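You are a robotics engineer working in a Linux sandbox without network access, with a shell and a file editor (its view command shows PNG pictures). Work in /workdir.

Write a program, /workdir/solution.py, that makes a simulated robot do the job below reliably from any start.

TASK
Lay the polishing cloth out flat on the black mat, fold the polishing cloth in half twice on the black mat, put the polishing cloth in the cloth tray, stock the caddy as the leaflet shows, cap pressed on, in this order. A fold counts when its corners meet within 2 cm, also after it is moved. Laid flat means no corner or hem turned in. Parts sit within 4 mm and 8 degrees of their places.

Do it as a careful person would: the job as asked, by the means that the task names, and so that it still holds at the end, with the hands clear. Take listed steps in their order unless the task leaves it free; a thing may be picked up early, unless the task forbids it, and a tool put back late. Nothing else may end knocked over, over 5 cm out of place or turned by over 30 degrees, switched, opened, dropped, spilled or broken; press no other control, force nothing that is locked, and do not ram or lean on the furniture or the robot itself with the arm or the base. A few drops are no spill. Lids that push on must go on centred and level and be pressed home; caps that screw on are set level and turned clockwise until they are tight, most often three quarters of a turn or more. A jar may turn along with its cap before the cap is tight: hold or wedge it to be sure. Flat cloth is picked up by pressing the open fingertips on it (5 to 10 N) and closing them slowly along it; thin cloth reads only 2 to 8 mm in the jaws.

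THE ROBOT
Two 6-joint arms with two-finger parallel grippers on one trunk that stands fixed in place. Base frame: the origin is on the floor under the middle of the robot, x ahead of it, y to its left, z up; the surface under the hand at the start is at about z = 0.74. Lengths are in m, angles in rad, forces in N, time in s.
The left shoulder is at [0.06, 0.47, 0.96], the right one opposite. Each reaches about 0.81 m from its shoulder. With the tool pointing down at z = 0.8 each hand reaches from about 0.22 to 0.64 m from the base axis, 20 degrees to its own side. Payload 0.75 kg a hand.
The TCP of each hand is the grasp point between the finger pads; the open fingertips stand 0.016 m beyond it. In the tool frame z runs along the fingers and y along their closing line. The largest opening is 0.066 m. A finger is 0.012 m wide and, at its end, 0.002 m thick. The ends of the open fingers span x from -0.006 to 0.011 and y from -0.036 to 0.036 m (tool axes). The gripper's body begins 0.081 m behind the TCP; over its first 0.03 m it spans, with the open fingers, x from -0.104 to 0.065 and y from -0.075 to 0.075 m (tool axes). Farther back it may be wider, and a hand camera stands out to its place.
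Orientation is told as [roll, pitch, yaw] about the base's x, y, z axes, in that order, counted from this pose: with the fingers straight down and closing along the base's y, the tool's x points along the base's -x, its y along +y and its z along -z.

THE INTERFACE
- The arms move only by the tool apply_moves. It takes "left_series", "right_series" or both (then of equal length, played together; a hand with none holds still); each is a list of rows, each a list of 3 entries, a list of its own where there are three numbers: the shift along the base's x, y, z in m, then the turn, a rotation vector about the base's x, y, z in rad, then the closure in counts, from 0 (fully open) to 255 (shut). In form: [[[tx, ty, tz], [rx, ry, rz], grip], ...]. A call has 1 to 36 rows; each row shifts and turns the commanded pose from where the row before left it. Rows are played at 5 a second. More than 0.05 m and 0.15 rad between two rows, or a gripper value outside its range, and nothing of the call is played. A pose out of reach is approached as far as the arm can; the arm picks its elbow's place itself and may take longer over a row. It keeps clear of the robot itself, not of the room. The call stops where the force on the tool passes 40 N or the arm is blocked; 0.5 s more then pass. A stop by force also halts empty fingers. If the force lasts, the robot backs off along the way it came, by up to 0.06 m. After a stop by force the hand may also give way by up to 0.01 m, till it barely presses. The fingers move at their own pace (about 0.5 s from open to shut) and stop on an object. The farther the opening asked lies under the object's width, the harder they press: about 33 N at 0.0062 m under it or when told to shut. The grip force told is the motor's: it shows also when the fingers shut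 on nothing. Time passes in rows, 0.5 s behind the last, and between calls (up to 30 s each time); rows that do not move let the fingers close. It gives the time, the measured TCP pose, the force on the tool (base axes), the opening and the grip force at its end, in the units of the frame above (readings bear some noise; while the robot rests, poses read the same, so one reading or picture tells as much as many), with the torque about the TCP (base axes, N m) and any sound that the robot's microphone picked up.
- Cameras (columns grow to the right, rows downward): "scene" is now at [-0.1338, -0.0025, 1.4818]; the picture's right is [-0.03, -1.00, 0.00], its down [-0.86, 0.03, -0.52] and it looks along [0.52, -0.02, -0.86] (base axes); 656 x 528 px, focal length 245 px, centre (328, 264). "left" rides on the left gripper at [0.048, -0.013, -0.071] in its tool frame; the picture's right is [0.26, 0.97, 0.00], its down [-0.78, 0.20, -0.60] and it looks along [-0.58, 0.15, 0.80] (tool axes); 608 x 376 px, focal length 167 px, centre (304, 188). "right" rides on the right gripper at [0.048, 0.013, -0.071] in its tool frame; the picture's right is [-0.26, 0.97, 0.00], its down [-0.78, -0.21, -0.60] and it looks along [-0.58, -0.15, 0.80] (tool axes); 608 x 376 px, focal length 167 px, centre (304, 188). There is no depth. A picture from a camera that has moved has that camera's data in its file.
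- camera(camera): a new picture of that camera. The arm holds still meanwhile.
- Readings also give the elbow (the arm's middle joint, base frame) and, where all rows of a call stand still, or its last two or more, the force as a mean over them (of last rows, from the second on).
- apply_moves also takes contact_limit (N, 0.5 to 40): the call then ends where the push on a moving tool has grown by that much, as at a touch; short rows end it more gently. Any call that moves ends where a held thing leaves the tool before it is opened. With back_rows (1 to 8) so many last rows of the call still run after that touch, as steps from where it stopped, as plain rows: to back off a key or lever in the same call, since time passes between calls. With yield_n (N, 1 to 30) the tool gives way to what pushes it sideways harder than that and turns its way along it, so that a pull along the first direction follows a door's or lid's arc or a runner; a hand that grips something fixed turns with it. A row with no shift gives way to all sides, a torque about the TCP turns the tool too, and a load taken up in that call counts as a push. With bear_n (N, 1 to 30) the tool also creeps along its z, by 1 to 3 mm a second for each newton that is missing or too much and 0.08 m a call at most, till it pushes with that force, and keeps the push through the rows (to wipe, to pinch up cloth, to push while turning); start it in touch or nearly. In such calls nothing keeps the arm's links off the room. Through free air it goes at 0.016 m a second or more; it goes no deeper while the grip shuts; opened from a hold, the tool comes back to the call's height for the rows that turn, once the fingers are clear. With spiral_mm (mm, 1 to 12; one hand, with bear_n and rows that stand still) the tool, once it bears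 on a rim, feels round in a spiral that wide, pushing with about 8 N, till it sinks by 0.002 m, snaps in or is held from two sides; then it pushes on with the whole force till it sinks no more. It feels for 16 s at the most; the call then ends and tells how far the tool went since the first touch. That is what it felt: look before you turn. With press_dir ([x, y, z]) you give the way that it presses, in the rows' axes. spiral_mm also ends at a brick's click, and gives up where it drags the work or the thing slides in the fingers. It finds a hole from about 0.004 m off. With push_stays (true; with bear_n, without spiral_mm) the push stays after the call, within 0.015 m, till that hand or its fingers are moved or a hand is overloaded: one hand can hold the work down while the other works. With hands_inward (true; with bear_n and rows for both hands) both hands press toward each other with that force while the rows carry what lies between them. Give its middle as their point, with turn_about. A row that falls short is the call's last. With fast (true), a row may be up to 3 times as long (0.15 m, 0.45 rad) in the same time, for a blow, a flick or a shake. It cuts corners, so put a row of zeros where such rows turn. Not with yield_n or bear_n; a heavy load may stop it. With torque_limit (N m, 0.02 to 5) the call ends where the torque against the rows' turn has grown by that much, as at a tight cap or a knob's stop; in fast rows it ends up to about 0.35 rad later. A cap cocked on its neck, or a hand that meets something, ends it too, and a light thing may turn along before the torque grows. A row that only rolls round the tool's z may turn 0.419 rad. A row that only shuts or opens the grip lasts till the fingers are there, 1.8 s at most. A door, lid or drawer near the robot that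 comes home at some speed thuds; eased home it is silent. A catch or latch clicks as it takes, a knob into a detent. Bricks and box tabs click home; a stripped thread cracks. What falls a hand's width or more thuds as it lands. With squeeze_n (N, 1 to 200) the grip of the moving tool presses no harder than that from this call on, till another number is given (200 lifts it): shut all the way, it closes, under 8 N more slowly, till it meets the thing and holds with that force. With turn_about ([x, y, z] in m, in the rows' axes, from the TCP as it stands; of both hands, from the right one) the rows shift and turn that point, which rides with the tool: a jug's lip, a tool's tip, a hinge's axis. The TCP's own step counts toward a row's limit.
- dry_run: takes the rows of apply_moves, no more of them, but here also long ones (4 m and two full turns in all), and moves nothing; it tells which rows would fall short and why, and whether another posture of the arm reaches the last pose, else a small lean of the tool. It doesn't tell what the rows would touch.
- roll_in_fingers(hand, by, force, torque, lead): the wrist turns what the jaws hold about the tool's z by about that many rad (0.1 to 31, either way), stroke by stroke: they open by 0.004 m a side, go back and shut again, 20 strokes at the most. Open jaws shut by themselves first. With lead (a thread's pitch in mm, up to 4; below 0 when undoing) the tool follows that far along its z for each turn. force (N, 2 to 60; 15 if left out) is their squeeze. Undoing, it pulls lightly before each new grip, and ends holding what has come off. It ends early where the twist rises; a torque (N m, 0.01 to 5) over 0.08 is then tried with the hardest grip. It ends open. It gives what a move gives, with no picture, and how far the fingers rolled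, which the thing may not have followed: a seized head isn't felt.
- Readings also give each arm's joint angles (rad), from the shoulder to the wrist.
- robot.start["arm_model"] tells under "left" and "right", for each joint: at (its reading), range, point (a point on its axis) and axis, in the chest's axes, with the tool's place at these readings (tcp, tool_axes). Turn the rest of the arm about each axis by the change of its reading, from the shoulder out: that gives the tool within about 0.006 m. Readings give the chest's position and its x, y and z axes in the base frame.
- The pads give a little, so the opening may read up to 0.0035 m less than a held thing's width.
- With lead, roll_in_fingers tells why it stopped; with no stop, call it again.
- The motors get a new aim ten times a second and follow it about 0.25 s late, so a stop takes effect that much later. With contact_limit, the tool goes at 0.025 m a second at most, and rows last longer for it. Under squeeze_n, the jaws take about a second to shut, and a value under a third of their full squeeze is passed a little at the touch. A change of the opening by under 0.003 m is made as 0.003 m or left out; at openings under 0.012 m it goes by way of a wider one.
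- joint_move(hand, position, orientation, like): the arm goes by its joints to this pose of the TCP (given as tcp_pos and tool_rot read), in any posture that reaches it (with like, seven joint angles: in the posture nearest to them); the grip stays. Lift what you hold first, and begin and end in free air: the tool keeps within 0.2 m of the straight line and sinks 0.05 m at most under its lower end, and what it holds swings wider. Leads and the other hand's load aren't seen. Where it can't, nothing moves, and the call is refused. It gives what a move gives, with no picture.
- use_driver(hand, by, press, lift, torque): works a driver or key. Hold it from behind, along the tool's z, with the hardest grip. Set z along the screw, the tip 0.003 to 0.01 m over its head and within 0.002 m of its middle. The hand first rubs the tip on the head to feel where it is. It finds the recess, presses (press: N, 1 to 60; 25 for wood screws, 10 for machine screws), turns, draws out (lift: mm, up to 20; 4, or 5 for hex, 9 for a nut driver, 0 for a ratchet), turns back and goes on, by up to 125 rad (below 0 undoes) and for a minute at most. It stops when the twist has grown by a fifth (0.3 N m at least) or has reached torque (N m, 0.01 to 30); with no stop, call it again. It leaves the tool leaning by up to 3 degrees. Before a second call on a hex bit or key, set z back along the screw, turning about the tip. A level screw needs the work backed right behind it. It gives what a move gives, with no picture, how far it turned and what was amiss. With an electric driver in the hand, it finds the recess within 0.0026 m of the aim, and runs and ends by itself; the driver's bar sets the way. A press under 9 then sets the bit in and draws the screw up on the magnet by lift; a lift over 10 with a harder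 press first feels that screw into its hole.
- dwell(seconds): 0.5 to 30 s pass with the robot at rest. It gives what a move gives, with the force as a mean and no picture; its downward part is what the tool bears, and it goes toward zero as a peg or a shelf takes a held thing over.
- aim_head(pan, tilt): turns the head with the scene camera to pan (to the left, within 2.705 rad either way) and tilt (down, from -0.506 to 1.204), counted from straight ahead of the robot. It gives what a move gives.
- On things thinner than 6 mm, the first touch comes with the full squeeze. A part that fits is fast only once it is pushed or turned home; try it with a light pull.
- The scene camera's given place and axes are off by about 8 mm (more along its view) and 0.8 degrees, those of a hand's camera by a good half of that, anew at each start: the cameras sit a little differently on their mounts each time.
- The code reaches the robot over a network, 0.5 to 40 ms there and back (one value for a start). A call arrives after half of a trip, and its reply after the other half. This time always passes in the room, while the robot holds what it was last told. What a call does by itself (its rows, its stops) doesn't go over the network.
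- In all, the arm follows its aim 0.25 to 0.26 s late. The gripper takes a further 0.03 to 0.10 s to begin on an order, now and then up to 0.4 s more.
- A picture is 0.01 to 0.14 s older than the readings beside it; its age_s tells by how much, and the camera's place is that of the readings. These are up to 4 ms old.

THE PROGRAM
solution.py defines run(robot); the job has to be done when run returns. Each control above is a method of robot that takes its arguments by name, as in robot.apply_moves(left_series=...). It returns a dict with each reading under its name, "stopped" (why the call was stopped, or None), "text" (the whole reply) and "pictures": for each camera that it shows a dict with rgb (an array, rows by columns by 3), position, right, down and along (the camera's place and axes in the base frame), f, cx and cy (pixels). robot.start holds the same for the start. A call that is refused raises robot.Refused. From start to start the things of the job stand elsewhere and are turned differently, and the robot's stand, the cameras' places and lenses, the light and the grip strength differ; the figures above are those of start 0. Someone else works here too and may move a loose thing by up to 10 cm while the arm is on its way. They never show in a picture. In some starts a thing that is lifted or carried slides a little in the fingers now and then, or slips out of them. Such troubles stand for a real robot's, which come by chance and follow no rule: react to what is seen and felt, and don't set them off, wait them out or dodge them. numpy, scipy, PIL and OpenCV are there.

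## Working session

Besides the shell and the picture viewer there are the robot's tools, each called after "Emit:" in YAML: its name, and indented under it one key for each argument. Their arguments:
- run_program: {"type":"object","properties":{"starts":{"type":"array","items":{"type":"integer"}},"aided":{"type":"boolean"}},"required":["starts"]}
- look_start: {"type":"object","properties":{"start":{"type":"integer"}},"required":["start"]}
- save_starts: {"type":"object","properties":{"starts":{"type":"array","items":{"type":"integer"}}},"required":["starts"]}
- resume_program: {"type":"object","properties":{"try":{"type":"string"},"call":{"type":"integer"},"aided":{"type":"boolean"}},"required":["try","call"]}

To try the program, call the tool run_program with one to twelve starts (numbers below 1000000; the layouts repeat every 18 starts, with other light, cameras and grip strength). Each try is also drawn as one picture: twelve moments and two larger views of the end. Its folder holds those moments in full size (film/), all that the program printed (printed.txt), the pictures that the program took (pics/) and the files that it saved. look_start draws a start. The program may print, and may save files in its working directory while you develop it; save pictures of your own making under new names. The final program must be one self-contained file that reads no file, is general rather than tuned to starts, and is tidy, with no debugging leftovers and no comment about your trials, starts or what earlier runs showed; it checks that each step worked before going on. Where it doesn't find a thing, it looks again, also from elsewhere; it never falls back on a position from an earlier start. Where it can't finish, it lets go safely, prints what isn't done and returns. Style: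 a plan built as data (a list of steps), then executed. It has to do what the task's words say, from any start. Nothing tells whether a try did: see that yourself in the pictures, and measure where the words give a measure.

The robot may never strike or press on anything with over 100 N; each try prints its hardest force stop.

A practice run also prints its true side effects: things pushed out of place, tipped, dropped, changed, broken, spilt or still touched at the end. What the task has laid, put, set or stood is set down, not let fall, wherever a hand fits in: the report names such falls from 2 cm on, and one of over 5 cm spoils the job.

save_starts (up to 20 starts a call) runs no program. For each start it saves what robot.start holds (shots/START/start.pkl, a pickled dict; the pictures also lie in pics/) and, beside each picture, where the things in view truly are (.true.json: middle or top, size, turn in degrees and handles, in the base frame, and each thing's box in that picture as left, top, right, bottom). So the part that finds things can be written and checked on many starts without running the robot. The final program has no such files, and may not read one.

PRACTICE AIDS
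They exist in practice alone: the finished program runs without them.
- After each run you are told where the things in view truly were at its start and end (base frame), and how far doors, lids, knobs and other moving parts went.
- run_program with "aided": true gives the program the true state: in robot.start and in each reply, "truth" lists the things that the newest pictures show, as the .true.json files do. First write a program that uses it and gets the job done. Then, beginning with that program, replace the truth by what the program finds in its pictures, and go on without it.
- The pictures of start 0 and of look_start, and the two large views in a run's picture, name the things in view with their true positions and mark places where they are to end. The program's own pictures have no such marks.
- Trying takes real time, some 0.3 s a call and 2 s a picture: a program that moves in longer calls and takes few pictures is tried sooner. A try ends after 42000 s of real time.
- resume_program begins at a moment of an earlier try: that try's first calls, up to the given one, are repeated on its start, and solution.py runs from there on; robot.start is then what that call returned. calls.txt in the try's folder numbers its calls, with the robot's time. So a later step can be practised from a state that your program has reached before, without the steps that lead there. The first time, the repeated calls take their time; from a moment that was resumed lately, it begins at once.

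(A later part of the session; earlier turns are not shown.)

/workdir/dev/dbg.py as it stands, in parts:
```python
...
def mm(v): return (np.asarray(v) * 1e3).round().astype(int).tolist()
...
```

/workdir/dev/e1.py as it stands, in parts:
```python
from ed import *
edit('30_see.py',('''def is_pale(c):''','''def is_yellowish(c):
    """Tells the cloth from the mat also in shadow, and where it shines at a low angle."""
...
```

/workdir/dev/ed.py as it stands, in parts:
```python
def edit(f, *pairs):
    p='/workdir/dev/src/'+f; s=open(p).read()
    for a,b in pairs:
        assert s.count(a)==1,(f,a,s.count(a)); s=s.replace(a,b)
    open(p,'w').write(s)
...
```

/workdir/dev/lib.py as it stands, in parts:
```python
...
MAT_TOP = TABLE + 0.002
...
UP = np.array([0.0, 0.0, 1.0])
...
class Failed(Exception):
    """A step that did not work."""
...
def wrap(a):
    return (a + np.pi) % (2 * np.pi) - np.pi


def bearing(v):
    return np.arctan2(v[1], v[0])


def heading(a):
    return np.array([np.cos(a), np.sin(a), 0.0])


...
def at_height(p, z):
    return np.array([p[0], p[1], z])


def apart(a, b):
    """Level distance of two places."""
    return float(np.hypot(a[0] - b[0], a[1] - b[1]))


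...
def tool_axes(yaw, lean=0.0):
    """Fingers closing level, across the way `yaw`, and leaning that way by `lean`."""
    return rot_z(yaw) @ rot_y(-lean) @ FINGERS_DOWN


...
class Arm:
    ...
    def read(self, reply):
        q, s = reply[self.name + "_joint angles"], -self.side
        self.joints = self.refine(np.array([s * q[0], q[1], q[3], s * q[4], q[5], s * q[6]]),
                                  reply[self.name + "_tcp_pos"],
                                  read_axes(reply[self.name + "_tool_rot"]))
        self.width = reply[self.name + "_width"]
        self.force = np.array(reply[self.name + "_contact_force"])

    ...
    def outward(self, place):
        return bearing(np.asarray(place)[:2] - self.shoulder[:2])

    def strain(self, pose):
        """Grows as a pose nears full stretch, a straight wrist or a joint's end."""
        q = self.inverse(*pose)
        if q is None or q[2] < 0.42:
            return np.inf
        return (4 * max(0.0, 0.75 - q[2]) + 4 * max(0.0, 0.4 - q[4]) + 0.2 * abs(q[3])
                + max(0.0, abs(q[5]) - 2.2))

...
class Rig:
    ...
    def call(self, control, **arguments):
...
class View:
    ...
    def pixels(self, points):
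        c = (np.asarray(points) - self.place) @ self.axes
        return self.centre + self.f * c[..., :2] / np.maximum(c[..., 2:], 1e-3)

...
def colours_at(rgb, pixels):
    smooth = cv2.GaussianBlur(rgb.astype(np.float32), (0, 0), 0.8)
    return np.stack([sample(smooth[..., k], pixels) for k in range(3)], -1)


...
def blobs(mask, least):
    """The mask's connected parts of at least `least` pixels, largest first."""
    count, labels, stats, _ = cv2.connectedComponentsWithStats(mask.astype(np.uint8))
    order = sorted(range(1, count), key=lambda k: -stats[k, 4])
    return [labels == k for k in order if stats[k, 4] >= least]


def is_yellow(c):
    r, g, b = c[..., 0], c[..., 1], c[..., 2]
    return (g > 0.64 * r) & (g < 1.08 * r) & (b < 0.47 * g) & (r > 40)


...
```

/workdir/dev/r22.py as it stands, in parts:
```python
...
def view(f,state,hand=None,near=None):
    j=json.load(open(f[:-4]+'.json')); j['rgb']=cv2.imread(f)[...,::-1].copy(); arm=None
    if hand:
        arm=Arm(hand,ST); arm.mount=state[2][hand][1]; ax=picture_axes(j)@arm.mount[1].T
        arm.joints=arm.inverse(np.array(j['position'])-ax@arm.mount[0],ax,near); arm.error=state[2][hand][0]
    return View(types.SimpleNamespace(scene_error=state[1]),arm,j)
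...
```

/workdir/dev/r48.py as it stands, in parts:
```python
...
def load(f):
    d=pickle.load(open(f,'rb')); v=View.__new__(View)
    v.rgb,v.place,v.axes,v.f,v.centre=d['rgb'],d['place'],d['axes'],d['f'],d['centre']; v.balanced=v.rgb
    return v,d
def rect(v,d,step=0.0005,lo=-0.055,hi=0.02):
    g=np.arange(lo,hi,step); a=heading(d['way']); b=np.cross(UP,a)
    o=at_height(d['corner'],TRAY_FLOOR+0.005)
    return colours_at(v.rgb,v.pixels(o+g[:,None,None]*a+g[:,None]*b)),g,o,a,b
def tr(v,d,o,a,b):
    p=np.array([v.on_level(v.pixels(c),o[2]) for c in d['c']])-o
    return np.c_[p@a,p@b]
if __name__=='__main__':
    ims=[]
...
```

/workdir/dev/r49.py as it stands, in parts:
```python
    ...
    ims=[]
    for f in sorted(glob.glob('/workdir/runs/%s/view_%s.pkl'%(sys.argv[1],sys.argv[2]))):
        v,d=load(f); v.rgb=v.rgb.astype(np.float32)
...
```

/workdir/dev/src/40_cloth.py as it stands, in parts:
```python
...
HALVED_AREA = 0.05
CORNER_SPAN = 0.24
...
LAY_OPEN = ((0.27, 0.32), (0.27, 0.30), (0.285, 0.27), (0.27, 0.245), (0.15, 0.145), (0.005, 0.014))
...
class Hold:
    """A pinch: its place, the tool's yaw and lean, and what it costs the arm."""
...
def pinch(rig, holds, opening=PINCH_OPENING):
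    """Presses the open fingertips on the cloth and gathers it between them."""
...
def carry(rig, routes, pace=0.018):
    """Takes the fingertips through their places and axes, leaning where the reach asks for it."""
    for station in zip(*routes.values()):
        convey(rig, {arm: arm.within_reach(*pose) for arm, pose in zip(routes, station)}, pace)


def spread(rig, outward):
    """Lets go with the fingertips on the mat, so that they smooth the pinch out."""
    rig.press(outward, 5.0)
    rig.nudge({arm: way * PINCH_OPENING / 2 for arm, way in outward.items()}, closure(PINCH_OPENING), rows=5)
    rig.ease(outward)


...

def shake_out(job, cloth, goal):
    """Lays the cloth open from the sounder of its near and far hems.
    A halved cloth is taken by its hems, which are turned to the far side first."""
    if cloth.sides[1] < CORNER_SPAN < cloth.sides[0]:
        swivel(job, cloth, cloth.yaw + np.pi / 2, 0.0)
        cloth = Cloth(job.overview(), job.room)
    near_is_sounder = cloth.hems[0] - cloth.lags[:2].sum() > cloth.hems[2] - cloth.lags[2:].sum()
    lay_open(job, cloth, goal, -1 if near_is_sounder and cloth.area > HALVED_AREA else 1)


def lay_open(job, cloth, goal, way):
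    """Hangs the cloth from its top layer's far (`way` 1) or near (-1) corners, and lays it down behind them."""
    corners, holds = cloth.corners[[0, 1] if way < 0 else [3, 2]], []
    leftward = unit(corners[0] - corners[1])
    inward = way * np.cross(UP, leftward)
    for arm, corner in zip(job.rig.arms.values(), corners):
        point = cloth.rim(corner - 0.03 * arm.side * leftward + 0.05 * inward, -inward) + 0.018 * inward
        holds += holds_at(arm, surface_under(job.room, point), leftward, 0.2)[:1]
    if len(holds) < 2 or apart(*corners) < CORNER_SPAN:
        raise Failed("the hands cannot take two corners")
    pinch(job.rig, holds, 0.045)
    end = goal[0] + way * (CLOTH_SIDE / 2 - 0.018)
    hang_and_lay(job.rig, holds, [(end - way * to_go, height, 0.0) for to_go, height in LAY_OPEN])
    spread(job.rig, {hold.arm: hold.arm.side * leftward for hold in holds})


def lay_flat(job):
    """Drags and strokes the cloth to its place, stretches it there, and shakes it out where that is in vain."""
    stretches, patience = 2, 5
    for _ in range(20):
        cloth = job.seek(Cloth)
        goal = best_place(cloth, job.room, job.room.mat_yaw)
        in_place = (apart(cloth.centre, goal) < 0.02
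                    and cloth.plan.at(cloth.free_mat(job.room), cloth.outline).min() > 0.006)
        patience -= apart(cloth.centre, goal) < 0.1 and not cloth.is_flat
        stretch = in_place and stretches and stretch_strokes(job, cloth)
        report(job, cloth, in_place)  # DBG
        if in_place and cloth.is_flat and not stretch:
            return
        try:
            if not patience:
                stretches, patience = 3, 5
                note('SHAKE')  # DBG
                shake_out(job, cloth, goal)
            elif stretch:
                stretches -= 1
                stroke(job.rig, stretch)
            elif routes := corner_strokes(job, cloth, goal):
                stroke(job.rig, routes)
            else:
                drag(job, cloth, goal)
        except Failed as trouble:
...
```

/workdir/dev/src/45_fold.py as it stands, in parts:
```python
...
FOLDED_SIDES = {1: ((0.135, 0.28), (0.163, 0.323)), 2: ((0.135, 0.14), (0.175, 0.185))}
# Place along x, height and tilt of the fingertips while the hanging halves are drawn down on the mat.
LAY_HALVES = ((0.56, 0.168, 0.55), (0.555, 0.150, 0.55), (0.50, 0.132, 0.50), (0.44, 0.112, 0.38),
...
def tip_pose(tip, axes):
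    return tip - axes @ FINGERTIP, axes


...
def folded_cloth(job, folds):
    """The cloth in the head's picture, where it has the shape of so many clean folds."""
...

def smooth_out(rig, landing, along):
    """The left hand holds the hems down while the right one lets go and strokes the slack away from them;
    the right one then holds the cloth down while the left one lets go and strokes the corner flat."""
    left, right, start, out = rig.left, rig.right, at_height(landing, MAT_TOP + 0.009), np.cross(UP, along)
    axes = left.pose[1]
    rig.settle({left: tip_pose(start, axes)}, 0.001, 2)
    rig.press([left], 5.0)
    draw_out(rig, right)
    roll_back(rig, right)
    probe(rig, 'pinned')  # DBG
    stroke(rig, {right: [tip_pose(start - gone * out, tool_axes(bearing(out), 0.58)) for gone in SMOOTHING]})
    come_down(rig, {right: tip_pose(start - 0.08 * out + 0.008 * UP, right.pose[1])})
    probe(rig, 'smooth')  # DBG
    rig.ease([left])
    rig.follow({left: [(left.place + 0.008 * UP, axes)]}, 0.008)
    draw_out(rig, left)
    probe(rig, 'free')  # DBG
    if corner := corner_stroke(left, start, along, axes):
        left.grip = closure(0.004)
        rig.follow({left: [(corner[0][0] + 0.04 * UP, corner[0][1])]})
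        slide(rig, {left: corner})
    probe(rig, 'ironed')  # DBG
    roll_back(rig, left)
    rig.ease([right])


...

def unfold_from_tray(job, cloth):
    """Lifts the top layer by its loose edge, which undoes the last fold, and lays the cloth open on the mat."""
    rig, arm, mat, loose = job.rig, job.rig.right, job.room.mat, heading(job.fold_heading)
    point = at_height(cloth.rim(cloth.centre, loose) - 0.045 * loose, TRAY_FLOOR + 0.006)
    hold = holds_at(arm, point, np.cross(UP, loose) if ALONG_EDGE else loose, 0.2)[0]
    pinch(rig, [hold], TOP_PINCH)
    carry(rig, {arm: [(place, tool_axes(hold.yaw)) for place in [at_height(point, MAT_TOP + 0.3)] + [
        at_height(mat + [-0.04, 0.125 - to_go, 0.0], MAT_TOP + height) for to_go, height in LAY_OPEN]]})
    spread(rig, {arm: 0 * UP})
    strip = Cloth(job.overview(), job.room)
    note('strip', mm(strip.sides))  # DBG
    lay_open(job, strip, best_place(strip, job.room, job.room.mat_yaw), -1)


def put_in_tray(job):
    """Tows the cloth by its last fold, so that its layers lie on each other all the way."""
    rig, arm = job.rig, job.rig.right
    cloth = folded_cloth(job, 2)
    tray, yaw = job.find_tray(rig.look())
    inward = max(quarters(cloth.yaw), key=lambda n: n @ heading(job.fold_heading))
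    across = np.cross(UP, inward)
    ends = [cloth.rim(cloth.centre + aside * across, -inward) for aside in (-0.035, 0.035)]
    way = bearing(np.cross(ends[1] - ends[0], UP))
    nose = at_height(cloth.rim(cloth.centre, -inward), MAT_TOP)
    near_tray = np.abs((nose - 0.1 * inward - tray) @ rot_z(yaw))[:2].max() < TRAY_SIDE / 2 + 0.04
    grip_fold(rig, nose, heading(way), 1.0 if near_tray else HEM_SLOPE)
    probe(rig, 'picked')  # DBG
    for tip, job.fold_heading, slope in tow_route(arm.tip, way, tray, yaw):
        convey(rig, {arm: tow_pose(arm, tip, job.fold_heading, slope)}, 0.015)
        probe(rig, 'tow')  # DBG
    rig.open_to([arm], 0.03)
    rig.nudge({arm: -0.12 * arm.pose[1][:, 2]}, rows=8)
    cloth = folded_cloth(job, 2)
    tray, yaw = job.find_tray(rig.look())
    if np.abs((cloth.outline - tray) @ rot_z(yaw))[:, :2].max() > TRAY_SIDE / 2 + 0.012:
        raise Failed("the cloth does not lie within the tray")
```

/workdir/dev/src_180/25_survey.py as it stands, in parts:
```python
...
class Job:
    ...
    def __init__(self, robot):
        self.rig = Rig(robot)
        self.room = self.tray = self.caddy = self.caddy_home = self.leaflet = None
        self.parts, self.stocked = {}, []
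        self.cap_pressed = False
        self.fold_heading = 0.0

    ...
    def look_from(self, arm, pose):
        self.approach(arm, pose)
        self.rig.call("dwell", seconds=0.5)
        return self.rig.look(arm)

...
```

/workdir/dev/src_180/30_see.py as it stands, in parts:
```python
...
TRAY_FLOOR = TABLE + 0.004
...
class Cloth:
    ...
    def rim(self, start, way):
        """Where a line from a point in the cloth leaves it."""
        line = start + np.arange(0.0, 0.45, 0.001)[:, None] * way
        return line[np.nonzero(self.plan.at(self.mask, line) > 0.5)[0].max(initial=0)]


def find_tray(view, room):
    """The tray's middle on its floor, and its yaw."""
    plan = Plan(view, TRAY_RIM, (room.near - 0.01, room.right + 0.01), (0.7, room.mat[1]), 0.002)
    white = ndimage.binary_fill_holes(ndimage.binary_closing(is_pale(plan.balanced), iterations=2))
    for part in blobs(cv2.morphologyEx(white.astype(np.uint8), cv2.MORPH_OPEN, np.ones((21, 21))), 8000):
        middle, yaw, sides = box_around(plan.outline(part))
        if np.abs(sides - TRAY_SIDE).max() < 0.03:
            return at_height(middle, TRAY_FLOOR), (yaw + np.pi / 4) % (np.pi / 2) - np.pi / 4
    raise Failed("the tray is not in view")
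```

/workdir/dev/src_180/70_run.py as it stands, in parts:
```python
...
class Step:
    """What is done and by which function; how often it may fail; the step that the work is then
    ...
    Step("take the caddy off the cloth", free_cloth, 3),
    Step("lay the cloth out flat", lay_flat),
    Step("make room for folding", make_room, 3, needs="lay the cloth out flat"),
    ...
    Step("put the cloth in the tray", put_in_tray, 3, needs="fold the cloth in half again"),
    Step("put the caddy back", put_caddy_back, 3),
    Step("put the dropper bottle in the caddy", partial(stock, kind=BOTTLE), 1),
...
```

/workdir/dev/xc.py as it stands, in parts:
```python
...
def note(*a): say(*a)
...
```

View /workdir/v/b.png

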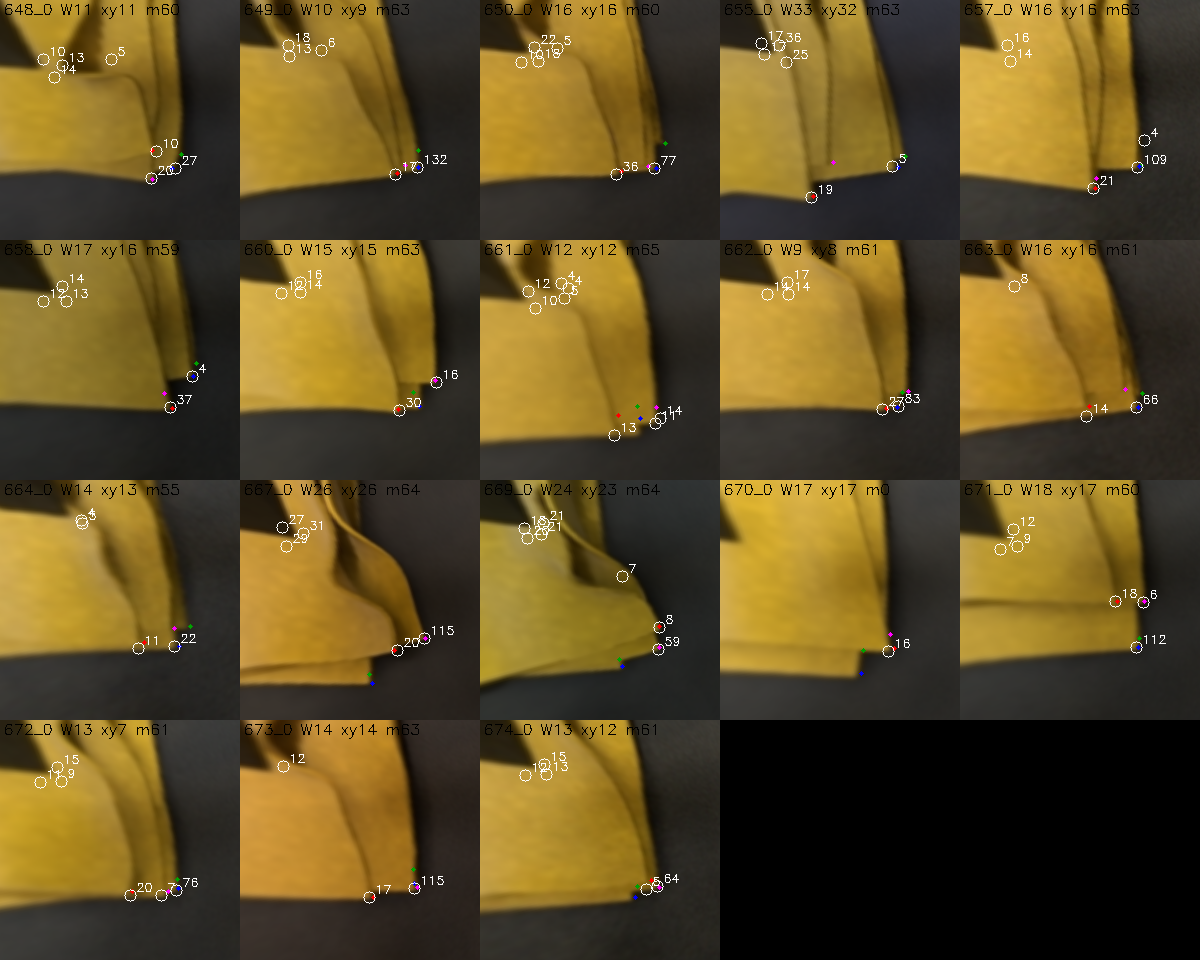

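View /workdir/v/a.png

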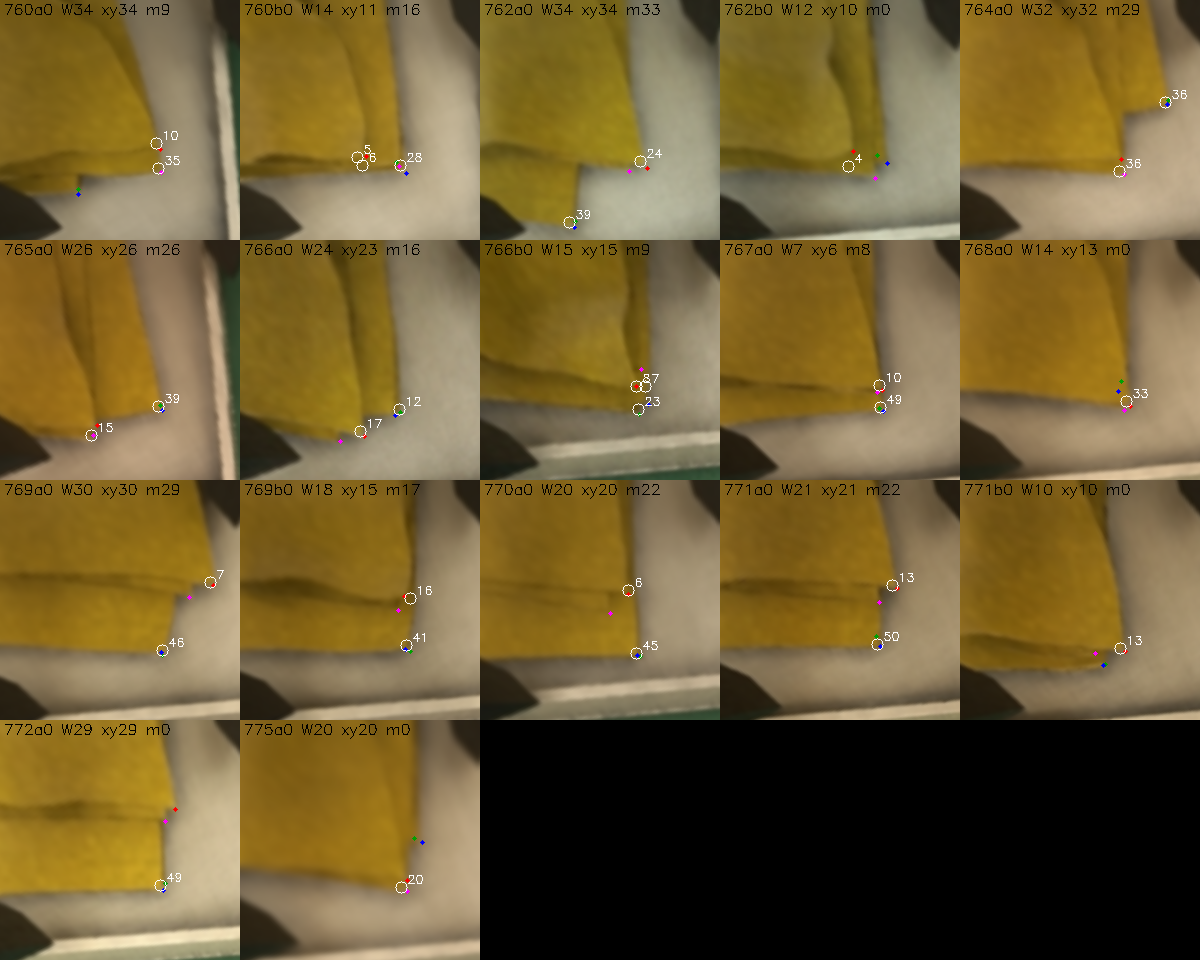

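```bash
cd /workdir/dev && cat > r50.py <<'E'
from r48 import *
def layer_corners(view, corner, along, T=0.0045, C=0.38, SG=5):
    steps, out = np.arange(-0.06, 0.03, 0.0005), np.cross(UP, along)
    places = corner + steps[:, None, None] * along + steps[:, None] * out
    colours = colours_at(view.rgb, view.pixels(places))
    tint = np.maximum(colours @ [1.0, 1.0, -1.5], 10.0)
    cloth = ndimage.median_filter(is_yellow(colours), 3)
    hems = []
    for image in (np.log(tint), np.log(tint.T)):
        fall = np.subtract(*(ndimage.gaussian_filter(image, (blur, 2), order=(1, 0)) for blur in (4.0, 1.5)))
        rays = [[ndimage.shift(fall, (slope * k, k), order=1) for k in range(3, 36, 2)] for slope in np.linspace(-0.45, 0.45, 13)]
        hems.append(np.percentile(rays, 20, axis=1).max(0))
    A = (np.minimum(hems[0], hems[1].T) > T) & ndimage.binary_dilation(cloth, iterations=3)
    share = ndimage.gaussian_filter(cloth.astype(float), SG)
    B = cloth & (share < C)
    near = np.linalg.norm(places - corner, axis=-1) < 0.04
    return [(places[b].mean(0), 0) for b in blobs(A & near, 2)] + [(places[b].mean(0), share[b].min()) for b in blobs(B & near, 1)]
if __name__=='__main__':
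    ims=[]
    for f in sorted(glob.glob('/workdir/runs/%s/view_%s.pkl'%(sys.argv[1],sys.argv[2]))):
        v,d=load(f); v.rgb=v.rgb.astype(np.float32)
        if 'way' not in d: d['way']=0; d['corner']=d['c'][np.argmax(d['c']@[1,1,0])]
        im,g,o,a,b=rect(v,d,0.085/200,-.06,.025); im=np.ascontiguousarray(im[:200,:200,::-1]).astype(np.uint8)
        px=lambda q:tuple(int(x) for x in (np.array(q)[::-1]-g[0])/(g[1]-g[0]))
        t=tr(v,d,o,a,b)
        for k,q in zip('4123',t): cv2.circle(im,px(q),2,{'4':(0,0,255),'3':(255,0,255),'2':(255,0,0),'1':(0,160,0)}[k],-1)
        cs=layer_corners(v,o,a,0.0045,float(sys.argv[3]),float(sys.argv[4]))
        for p,s in cs:
            q=px([(p-o)@a,(p-o)@b]); cv2.circle(im,q,8 if s else 5,(255,255,0) if s else (255,255,255),1)
            if s: cv2.putText(im,'%d'%(s*1e2),(q[0]+8,q[1]-4),0,.4,(255,255,255),1)
        W=lambda c:1e3*max([np.linalg.norm(p-q) for p in c for q in c]+[0])
        cv2.putText(im,f.split('start')[1][:3]+f[-6:-4]+' W%.0f m%.0f'%(W(d['c']),W([p for p,_ in cs])),(3,14),0,.5,(255,255,255),1); ims.append(im)
    while len(ims)%6: ims.append(ims[0]*0)
    cv2.imwrite('/workdir/v/a.png',np.vstack([np.hstack(ims[i:i+6]) for i in range(0,len(ims),6)]))
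E
python3 r50.py '16[78]*' 'f2_1' 0.44 5 && cp ../v/a.png ../v/b.png && python3 r50.py '181*' '[ab]0' 0.44 5 && python3 -c "
import cv2,numpy as np
cv2.imwrite('/workdir/v/a.png',np.vstack([cv2.imread('/workdir/v/b.png'),cv2.imread('/workdir/v/a.png')]))"
```

```text
(no output)
```

View /workdir/v/a.png

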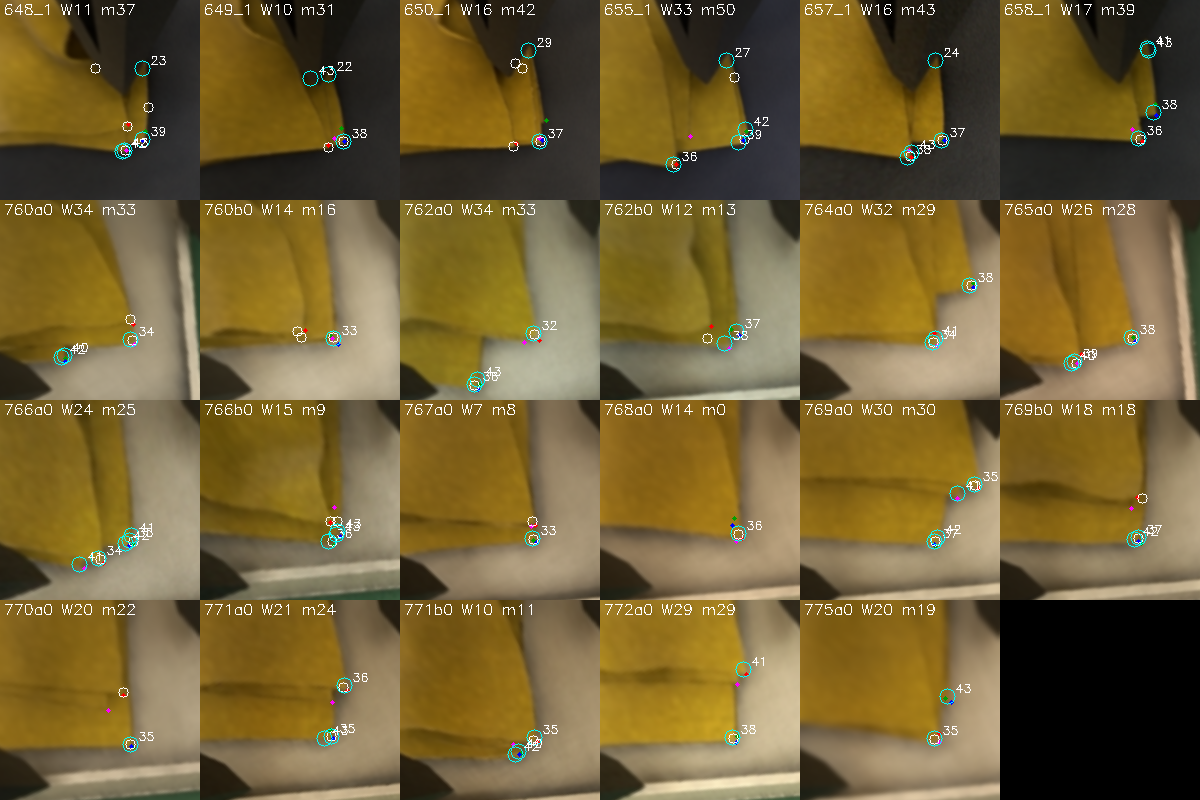

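```bash
cd /workdir && sed -n 312,345p runs/181_start762/calls.txt | cut -c1-200; sed -n 325,350p runs/181_start762/poses.txt | cut -c1-200; grep -n "fold_heading" dev/src/*.py
```

```text
312 446.0 s apply_moves
313 447.5 s apply_moves
314 448.3 s apply_moves
315 449.0 s apply_moves
316 449.8 s apply_moves
317 451.3 s apply_moves
318 452.6 s apply_moves
319 454.0 s apply_moves
320 455.3 s apply_moves
321 456.6 s apply_moves
322 464.2 s apply_moves
323 466.1 s apply_moves
324 469.9 s apply_moves
325 472.4 s apply_moves
326 473.2 s apply_moves
327 474.1 s apply_moves
328 475.1 s apply_moves
329 477.4 s apply_moves
330 480.2 s apply_moves
331 482.1 s apply_moves
332 483.4 s apply_moves
333 484.8 s apply_moves
334 487.7 s apply_moves
335 489.3 s apply_moves
336 490.8 s apply_moves
337 495.2 s apply_moves
338 495.2 s camera
339 499.0 s apply_moves
340 500.6 s apply_moves
341 501.3 s apply_moves
342 502.1 s apply_moves
343 502.8 s apply_moves
344 504.6 s apply_moves
345 506.1 s apply_moves
378 apply_moves ['right_series'] L [295, 92, 759] [-1. -0.  5.] R [287, -147, 759] [0. 0. 5.]
379 apply_moves ['right_series', 'left_series', 'bear_n', 'press_dir'] L [295, 104, 759] [ 1. -6.  2.] R [285, -158, 759] [3. 7. 5.]
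380 apply_moves ['right_series', 'left_series'] L [296, 111, 777] [-0. -2. -2.] R [284, -170, 775] [ 1.  2. -2.]
381 apply_moves ['left_series', 'right_series'] L [299, 108, 908] [ 0.  0. -2.] R [283, -170, 902] [ 1. -0. -2.]
382 apply_moves ['left_series', 'right_series'] L [199, 438, 1038] [-0. -0.  1.] R [202, -434, 1037] [1. 2. 1.]
384 apply_moves ['right_series', 'left_series'] L [536, 92, 826] [-4.  5.  0.] R [289, 82, 821] [-2. -5.  0.]
385 apply_moves ['right_series', 'left_series'] L [542, 89, 765] [-5.  5.  1.] R [290, 84, 764] [-3. -5.  0.]
386 apply_moves ['right_series'] L [542, 88, 765] [-5.  3.  1.] R [293, 86, 760] [-2. -7.  1.]
387 apply_moves ['right_series'] L [542, 88, 765] [-4.  4.  1.] R [293, 86, 763] [-0. -1. -1.]
388 apply_moves ['right_series', 'left_series'] L [541, 89, 760] [-2.  2.  7.] R [293, 84, 759] [-3. -6.  3.]
389 apply_moves ['right_series', 'left_series'] L [541, 89, 760] [-1.  1.  6.] R [294, 84, 758] [2. 6. 8.]
390 apply_moves ['right_series'] L [541, 89, 760] [-2.  1.  5.] R [294, 85, 758] [1. 2. 5.]
391 apply_moves ['right_series', 'left_series', 'bear_n', 'press_dir'] L [549, 86, 761] [ 2. -4.  6.] R [293, 83, 759] [5. 7. 4.]
392 apply_moves ['right_series', 'left_series'] L [548, 94, 768] [ 2. -2. -2.] R [279, 82, 768] [ 3.  7. -2.]
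393 apply_moves ['left_series', 'right_series'] L [552, 91, 910] [ 2. -3. -1.] R [280, 86, 904] [-1. -2. -2.]
394 apply_moves ['left_series', 'right_series'] L [198, 438, 1054] [ 1. -1.  0.] R [197, -439, 1046] [1. 0. 2.]
396 apply_moves ['left_series', 'right_series'] L [264, -159, 822] [-1.  7.  0.] R [543, -174, 822] [-5. -3.  0.]
397 apply_moves ['left_series', 'right_series'] L [266, -161, 765] [ 1. -2.  0.] R [546, -172, 766] [1. 1. 0.]
398 apply_moves ['left_series', 'right_series'] L [266, -163, 768] [-2.  7.  1.] R [545, -173, 762] [-5. -3.  1.]
399 apply_moves ['left_series', 'right_series'] L [266, -162, 763] [ 1. -6.  4.] R [548, -172, 763] [-5. -4.  1.]
400 apply_moves ['left_series', 'right_series'] L [265, -161, 762] [ 2. -4. 11.] R [547, -173, 759] [-4. -2.  6.]
401 apply_moves ['left_series'] L [265, -161, 763] [ 1. -3.  4.] R [547, -173, 759] [-3. -1.  7.]
402 apply_moves ['left_series', 'right_series', 'bear_n', 'press_dir'] L [282, -191, 763] [ 1. -5.  3.] R [563, -186, 760] [-7. -2.  4.]
403 apply_moves ['left_series', 'right_series'] L [281, -186, 772] [ 3. -7. -2.] R [560, -194, 763] [ 4.  2. -2.]
404 apply_moves ['left_series', 'right_series'] L [283, -188, 906] [-0.  0. -2.] R [567, -189, 918] [-2. -1. -2.]
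405 apply_moves ['left_series', 'right_series'] L [200, 436, 1058] [ 1. -1.  1.] R [201, -440, 1042] [0. 0. 1.]
dev/src/25_survey.py:25:        self.fold_heading = 0.0
dev/src/45_fold.py:375:    job.fold_heading = bearing(along)
dev/src/45_fold.py:422:    rig, arm, mat, loose = job.rig, job.rig.right, job.room.mat, heading(job.fold_heading)
dev/src/45_fold.py:439:    inward = max(quarters(cloth.yaw), key=lambda n: n @ heading(job.fold_heading))
dev/src/45_fold.py:447:    for tip, job.fold_heading, slope in tow_route(arm.tip, way, tray, yaw):
dev/src/45_fold.py:448:        convey(rig, {arm: tow_pose(arm, tip, job.fold_heading, slope)}, 0.015)
```

```bash
cd /workdir && sed -n 1,110p dev/src/50_things.py; cat runs/180_start770/printed.txt | head -30; ls runs/180_start770 | head; ls runs/180_start770/film | tail -3
```

```text
# ---------------------------------------------------------------- the caddy and its parts

def is_blue(c):
    return (c[..., 2] > 1.22 * c[..., 1]) & (c[..., 2] > 1.8 * c[..., 0]) & (c[..., 2] > 28)


def is_red(c):
    return (c[..., 1] < 0.42 * c[..., 0]) & (c[..., 0] > 24)


def is_amber(c):
    return (c[..., 1] > 0.34 * c[..., 0]) & (c[..., 1] < 0.72 * c[..., 0]) & (c[..., 2] < 0.62 * c[..., 1])


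def is_brown(c):
    return is_amber(c) & (c[..., 0] > 24) & (c[..., 0] < 128)


def is_orange(c):
    return is_amber(c) & (c[..., 0] > 80)


def is_dark(c):
    return c.max(-1) < 70


@dataclass(frozen=True)
class Kind:
    """A round thing: rows of height, radius and the colour up to the next row; the rows of
    the mark that it is found by; and where and how hard it is gripped."""
    name: str
    profile: tuple
    mark: slice = None
    grip_height: float = 0.0
    squeeze: float = 0.0

    @property
    def height(self):
        return self.profile[-1][0]

    @property
    def radius(self):
        return max(row[1] for row in self.profile)

    def slices(self, step):
        """Heights and radii at even steps."""
        heights = np.linspace(0.0, self.height, int(self.height / step) + 2)
        return heights, np.interp(heights, *list(zip(*self.profile))[:2])


BOTTLE = Kind("dropper bottle", ((0.0, 0.015, is_brown), (0.016, 0.015, is_pale), (0.047, 0.015, is_brown),
                                 (0.053, 0.0145, is_brown), (0.059, 0.008, is_brown), (0.062, 0.007, is_pale),
                                 (0.080, 0.002, is_pale)), slice(2, 6), 0.042, 12.0)
BLOWER = Kind("dust blower", ((0.0, 0.012, is_blue), (0.008, 0.0195, is_blue), (0.020, 0.0225, is_blue),
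                              (0.034, 0.023, is_blue), (0.053, 0.0205, is_blue), (0.065, 0.0135, is_blue),
                              (0.070, 0.007, is_blue), (0.071, 0.0045, is_dark), (0.115, 0.002, is_dark)),
              slice(0, 7), 0.033, 12.0)
TUBE = Kind("swab tube", ((0.0, 0.0105, is_pale), (0.069, 0.0105, is_pale), (0.070, 0.0115, is_orange),
                          (0.081, 0.0115, is_orange)), slice(2, 4), 0.066, 12.0)
CAP = Kind("dropper cap", ((0.0, 0.01, is_red), (0.024, 0.0095, is_red)), slice(0, 2), 0.012, FULL_SQUEEZE)
KINDS = BOTTLE, CAP, BLOWER, TUBE
CAP_SEAT = 0.062
CADDY_SIDES = np.array([0.161, 0.071])
CADDY_PLATE = 0.010
WELL_FLOOR = 0.012
WELL_RIM = 0.032
WELL_WALL = 0.0035
# Place along the caddy and inner radius.
WELLS = {BOTTLE: (-0.0528, 0.0165), BLOWER: (0.0045, 0.0247), TUBE: (0.0587, 0.0117)}
ROUND = np.array([heading(a) for a in np.linspace(0, 2 * np.pi, 24, endpoint=False)])


@dataclass
class Part:
    """A round thing's place: the middle of its foot, and the way to its top."""
    kind: Kind
    foot: np.ndarray
    axis: np.ndarray

    @classmethod
    def resting(cls, kind, middle, floor, yaw=None):
        """Standing, or lying toward `yaw`, with its mark's middle above `middle`."""
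        if yaw is None:
            return cls(kind, at_height(middle, floor), UP)
        height = np.mean([row[0] for row in kind.profile[kind.mark]])
        return cls(kind, at_height(middle, floor + kind.radius) - height * heading(yaw), heading(yaw))

    @property
    def upright(self):
        return self.axis[2] > 0.9

    def at(self, height):
        return self.foot + np.multiply.outer(height, self.axis)

    def spokes(self):
        first = unit(np.cross(self.axis, [1.0, 0.0, 0.0] if self.upright else UP))
        return ROUND @ np.array([first, np.cross(self.axis, first), self.axis])

    def mark_points(self):
        return np.concatenate([self.at(h) + r * self.spokes() for h, r, _ in self.kind.profile[self.kind.mark]])

    def balls(self):
        heights, radii = self.kind.slices(0.01)
        return self.at(np.clip(heights, radii / 2, self.kind.height - radii / 2)), radii

    def gaps(self, points):
        """How far the points lie from the part."""
        heights, radii = self.kind.slices(0.004)
        along = (points - self.foot) @ self.axis
        out = np.linalg.norm(points - self.at(along), axis=1)
Could not fold the cloth in half again: a place is out of the left arm's reach.
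Laying the cloth out again: the hands cannot take two corners.
Could not lay the cloth out flat: the cloth does not lie flat.
Looking again for the dropper bottle: a part slipped out of the fingers.
Looking again for the dropper bottle: no hand can take the dropper bottle where it is.
Looking again for the dropper bottle: no hand can take the dropper bottle where it is.
Looking again for the dropper bottle: no hand can take the dropper bottle where it is.
Looking again for the dropper bottle: no hand can take the dropper bottle where it is.
Looking again for the dropper bottle: no hand can take the dropper bottle where it is.
Looking again for the dropper bottle: no hand can take the dropper bottle where it is.
Looking again for the dropper bottle: no hand can take the dropper bottle where it is.
Could not put the dropper bottle in the caddy: the dropper bottle is not in its place.
Not done: put the dropper bottle in the caddy; press the cap on.
calls.txt
film
film.png
pics
printed.txt
solution.py
09_1514s.png
10_1560s.png
11_1729s.png
```

```bash
cd /workdir/dev
cat > /tmp/e.py <<'E'
from ed import *
import re
s=open('src/45_fold.py').read()
a=s.index('def unfold_from_tray'); b=s.index('def put_in_tray')
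open('src/45_fold.py','w').write(s[:a]+s[b:].rstrip('\n')+'''


def check_corners(job):
    """Looks from close above whether the folded cloth's four corners meet."""
    cloth, along = folded_cloth(job, 2), heading(job.fold_heading)
    corner = max(cloth.corners, key=lambda corner: corner @ (along + np.cross(UP, along)))
    pose = tip_pose(corner + 0.029 * UP, tool_axes(job.fold_heading - 0.75 * np.pi, 0.15))
    arm = min(job.rig.arms.values(), key=lambda arm: arm.strain(pose))
    arm.grip = 0
    view = job.look_from(arm, pose)
    corners = layer_corners(view, corner, along)
    probe_corners(job, view, corner, corners)  # DBG
    if any(apart(*pair) > CORNERS_MEET for pair in itertools.combinations(corners, 2)):
        raise Failed("the cloth's corners do not meet")
''')
edit('45_fold.py',
('''# Place along x, height and tilt''','''CORNERS_MEET = 0.0215
# Place along x, height and tilt'''),
('''    smooth_out(rig, landing, along)
    folded_cloth(job, 2)
    job.fold_heading = bearing(along)
''','''    job.fold_heading = bearing(along)
    smooth_out(rig, landing, along)
    folded_cloth(job, 2)
'''))
edit('25_survey.py',
('''        self.room = self.tray = self.caddy = self.caddy_home = self.leaflet = None
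''','''        self.room = self.tray = self.caddy = self.caddy_home = self.leaflet = self.fold_heading = None
'''),
('''        self.fold_heading = 0.0
''',''))
edit('30_see.py',
('''def find_tray(view, room):''','''def layer_corners(view, corner, along):
    """The layers' corners near a corner of the folded cloth: where the shadows of two hems meet,
    and where the outline juts out."""
    steps = np.arange(-0.06, 0.03, 0.0005)
    places = corner + steps[:, None, None] * along + steps[:, None] * np.cross(UP, along)
    colours = colours_at(view.rgb, view.pixels(places))
    light, hems = np.log(np.maximum(colours @ [1.0, 1.0, -1.5], 10.0)), []
    for image in (light, light.T):
        fall = np.subtract(*(ndimage.gaussian_filter(image, (blur, 2), order=(1, 0)) for blur in (4.0, 1.5)))
        rays = [[ndimage.shift(fall, (slope * k, k), order=1) for k in range(3, 36, 2)]
                for slope in np.linspace(-0.45, 0.45, 13)]
        hems.append(np.percentile(rays, 20, axis=1).max(0))
    cloth = ndimage.median_filter(is_yellow(colours), 3)
    meeting = (np.minimum(hems[0], hems[1].T) > 0.0045) & ndimage.binary_dilation(cloth, iterations=3)
    jutting = cloth & (ndimage.gaussian_filter(cloth.astype(float), 5) < 0.42)
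    near = np.linalg.norm(places - corner, axis=-1) < 0.037
    return [places[blob].mean(0) for blob in blobs(meeting & near, 2) + blobs(jutting & near, 1)]


def find_tray(view, room):'''))
edit('40_cloth.py',
('''def shake_out(job, cloth, goal):
    """Lays the cloth open from the sounder of its near and far hems.
    A halved cloth is taken by its hems, which are turned to the far side first."""''',
'''def unfold(job, cloth):
    """Lifts a quartered cloth by its top layer's loose edge, which undoes the last fold,
    and lays it across the mat with its hems on the far side."""
    arm, loose = job.rig.right, heading(job.fold_heading)
    point = at_height(cloth.rim(cloth.centre, loose) - 0.045 * loose, TRAY_FLOOR + 0.006)
    yaw = arm.outward(point) + wrap(bearing(-loose) - arm.outward(point))
    pinch(job.rig, [Hold(arm, point, yaw, 0.0)], 0.036)
    way_down = [job.room.mat + [-0.01, 0.125 - to_go, height] for to_go, height in LAY_OPEN]
    way_over = zip(np.linspace(at_height(point, MAT_TOP + 0.3), way_down[0], 4), np.linspace(yaw, np.pi / 2, 4))
    carry(job.rig, {arm: [(place, tool_axes(turned)) for place, turned in way_over]})
    job.fold_heading = np.pi / 2
    job.rig.call("dwell", seconds=1.0)
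    carry(job.rig, {arm: [(place, tool_axes(np.pi / 2)) for place in way_down]})
    spread(job.rig, {arm: 0 * UP})


def shake_out(job, cloth, goal, side):
    """Lays the cloth open from the sounder of its near and far hems.
    A halved cloth is turned across, and taken at its far (`side` 1) or near (-1) edge."""'''),
('''    lay_open(job, cloth, goal, -1 if near_is_sounder and cloth.area > HALVED_AREA else 1)
''','''    if cloth.area > HALVED_AREA:
        side = -1 if near_is_sounder else 1
    lay_open(job, cloth, goal, side)
'''),
('''    pinch(job.rig, holds, 0.045)
''','''    pinch(job.rig, holds, OPEN_PINCH)
'''),
('''    stretches, patience = 2, 5
''','''    stretches, patience, sides = 2, 5, itertools.cycle((1, 1, -1))
'''),
('''            if not patience:
''','''            if job.fold_heading is not None and cloth.sides.max() < CORNER_SPAN:
                patience = 0
                note('UNFOLD')  # DBG
                unfold(job, cloth)
            elif patience <= 0:
'''),
('''                note('SHAKE')  # DBG
                shake_out(job, cloth, goal)''','''                note('SHAKE', *mm(cloth.sides), mm(cloth.area))  # DBG
                shake_out(job, cloth, goal, next(sides))'''))
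edit('70_run.py',
('''    Step("lay the cloth out flat", lay_flat),''','''    Step("lay the cloth out flat", lay_flat, 3),'''),
('''    Step("put the caddy back"''','''    Step("keep the cloth's corners together", check_corners, 3, "lay the cloth out flat", "put the cloth in the tray"),
    Step("put the caddy back"'''))
E
PYTHONPATH=. python3 /tmp/e.py; grep -n "self.mat\b\|self.mat =" src/20_calib.py; cat src/65_caddy.py
```

```text
100:        self.mat = np.array([x, y, MAT_TOP])
102:        self.mat_corners = self.mat + square @ rot_z(self.mat_yaw).T
112:        local = (np.asarray(points)[..., :2] - self.mat[:2]) @ rot_z(self.mat_yaw)[:2, :2]


# ---------------------------------------------------------------- the caddy in the way

# Where the left hand comes down at the end of the second fold: the far left corner of that room.
FOLDING_ROOM = np.array([0.585, 0.185])
# High enough for a drooping end to clear the mat's edge.
CADDY_LIFT = 0.032


def move_caddy(job, shift):
    """Lifts the measured caddy by its middle well and sets it down aside."""
    rig, arm = job.rig, job.rig.left
    well = job.caddy.seat(BLOWER).at(0.004)
    outward = arm.outward(well)
    axes = tool_axes(outward + wrap(2 * (job.caddy.yaw - outward)) / 2)
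    lifted = [well + CADDY_LIFT * UP, well + shift + CADDY_LIFT * UP]
    for point in lifted:
        _, axes = arm.within_reach(point, axes)
    arm.grip = 0
    seen, score = fit_caddy(job.look_from(arm, tip_pose(lifted[0], axes)), job.caddy, job.stocked, BLOWER)
    note('hover %.2f' % score, mm(seen.middle - job.caddy.middle))  # DBG
    if score < 0.3 or apart(seen.middle, job.caddy.middle) > 0.008:
        raise Failed("the caddy is not where it was")
    if job.caddy_home is None:
        job.caddy_home = job.caddy.middle
    hover(rig, arm, tip_pose(well, axes), 0.022)
    haul(rig, arm, [tip_pose(well, axes)], 0.008)
    rig.stand({arm: [255] * 8}, squeeze_n=FULL_SQUEEZE)
    try:
        if arm.width < 1.7 * WELLS[BLOWER][1]:
            raise Failed("the caddy is not in the fingers")
        for point in lifted:
            haul(rig, arm, [tip_pose(point, axes)], 0.012)
        haul(rig, arm, [tip_pose(well + shift - 0.001 * UP, axes)], 0.005)
    finally:
        job.caddy = Caddy(job.caddy.middle + at_height(arm.tip - well, 0.0), job.caddy.yaw)
        let_go(rig, arm)


def stands_on_cloth(view, caddy):
    """The cloth runs up to a stretch of the plate's edge, and does not lie over it."""
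    points, ways, owners = caddy_edges()
    edge, inward = (column[owners == "plate"] @ rot_z(caddy.yaw).T for column in (points, ways))
    inside, outside = (is_yellow(colours_at(view.rgb, view.pixels(caddy.middle + edge + step)))
                       for step in (0.005 * inward, -0.006 * inward - 0.008 * UP))
    return outside.sum() >= 4 and inside.sum() < outside.sum() / 4


def free_cloth(job):
    """Takes the caddy off the cloth, where it stands on it."""
    for _ in range(3):
        view = job.overview()
        rough = rough_caddy(view, job.room)
        if rough is None or not stands_on_cloth(view, rough):
            return
        away = rough.middle - Cloth(view, job.room).middle
        if not stands_on_cloth(measure_caddy(job, rough, BLOWER), job.caddy):
            return
        across = heading(job.caddy.yaw + np.pi / 2)
        move_caddy(job, 0.042 * np.sign(across @ away) * across)
    raise Failed("the caddy stands on the cloth")


def in_folding_room(caddy):
    """How far the caddy's wells reach into the room that the left hand needs."""
    rims = np.concatenate([well.foot + well.kind.radius * ROUND for well in caddy.wells()])
    return (FOLDING_ROOM[1] - rims[rims[:, 0] < FOLDING_ROOM[0], 1]).max(initial=0.0)


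def make_room(job):
    for _ in range(3):
        rough = rough_caddy(job.overview(), job.room)
        if rough and not in_folding_room(rough):
            return
        measure_caddy(job, rough, BLOWER)
        if not (depth := in_folding_room(job.caddy)):
            return
        move_caddy(job, np.array([0.0, depth + 0.012, 0.0]))
    raise Failed("the caddy is in the way")


def put_caddy_back(job):
    if job.caddy_home is None:
        return
    for _ in range(3):
        measure_caddy(job, rough_caddy(job.overview(), job.room), BLOWER)
        if apart(job.caddy.middle, job.caddy_home) < 0.02:
            return
        move_caddy(job, job.caddy_home - job.caddy.middle)
    raise Failed("the caddy is not back in its place")
```

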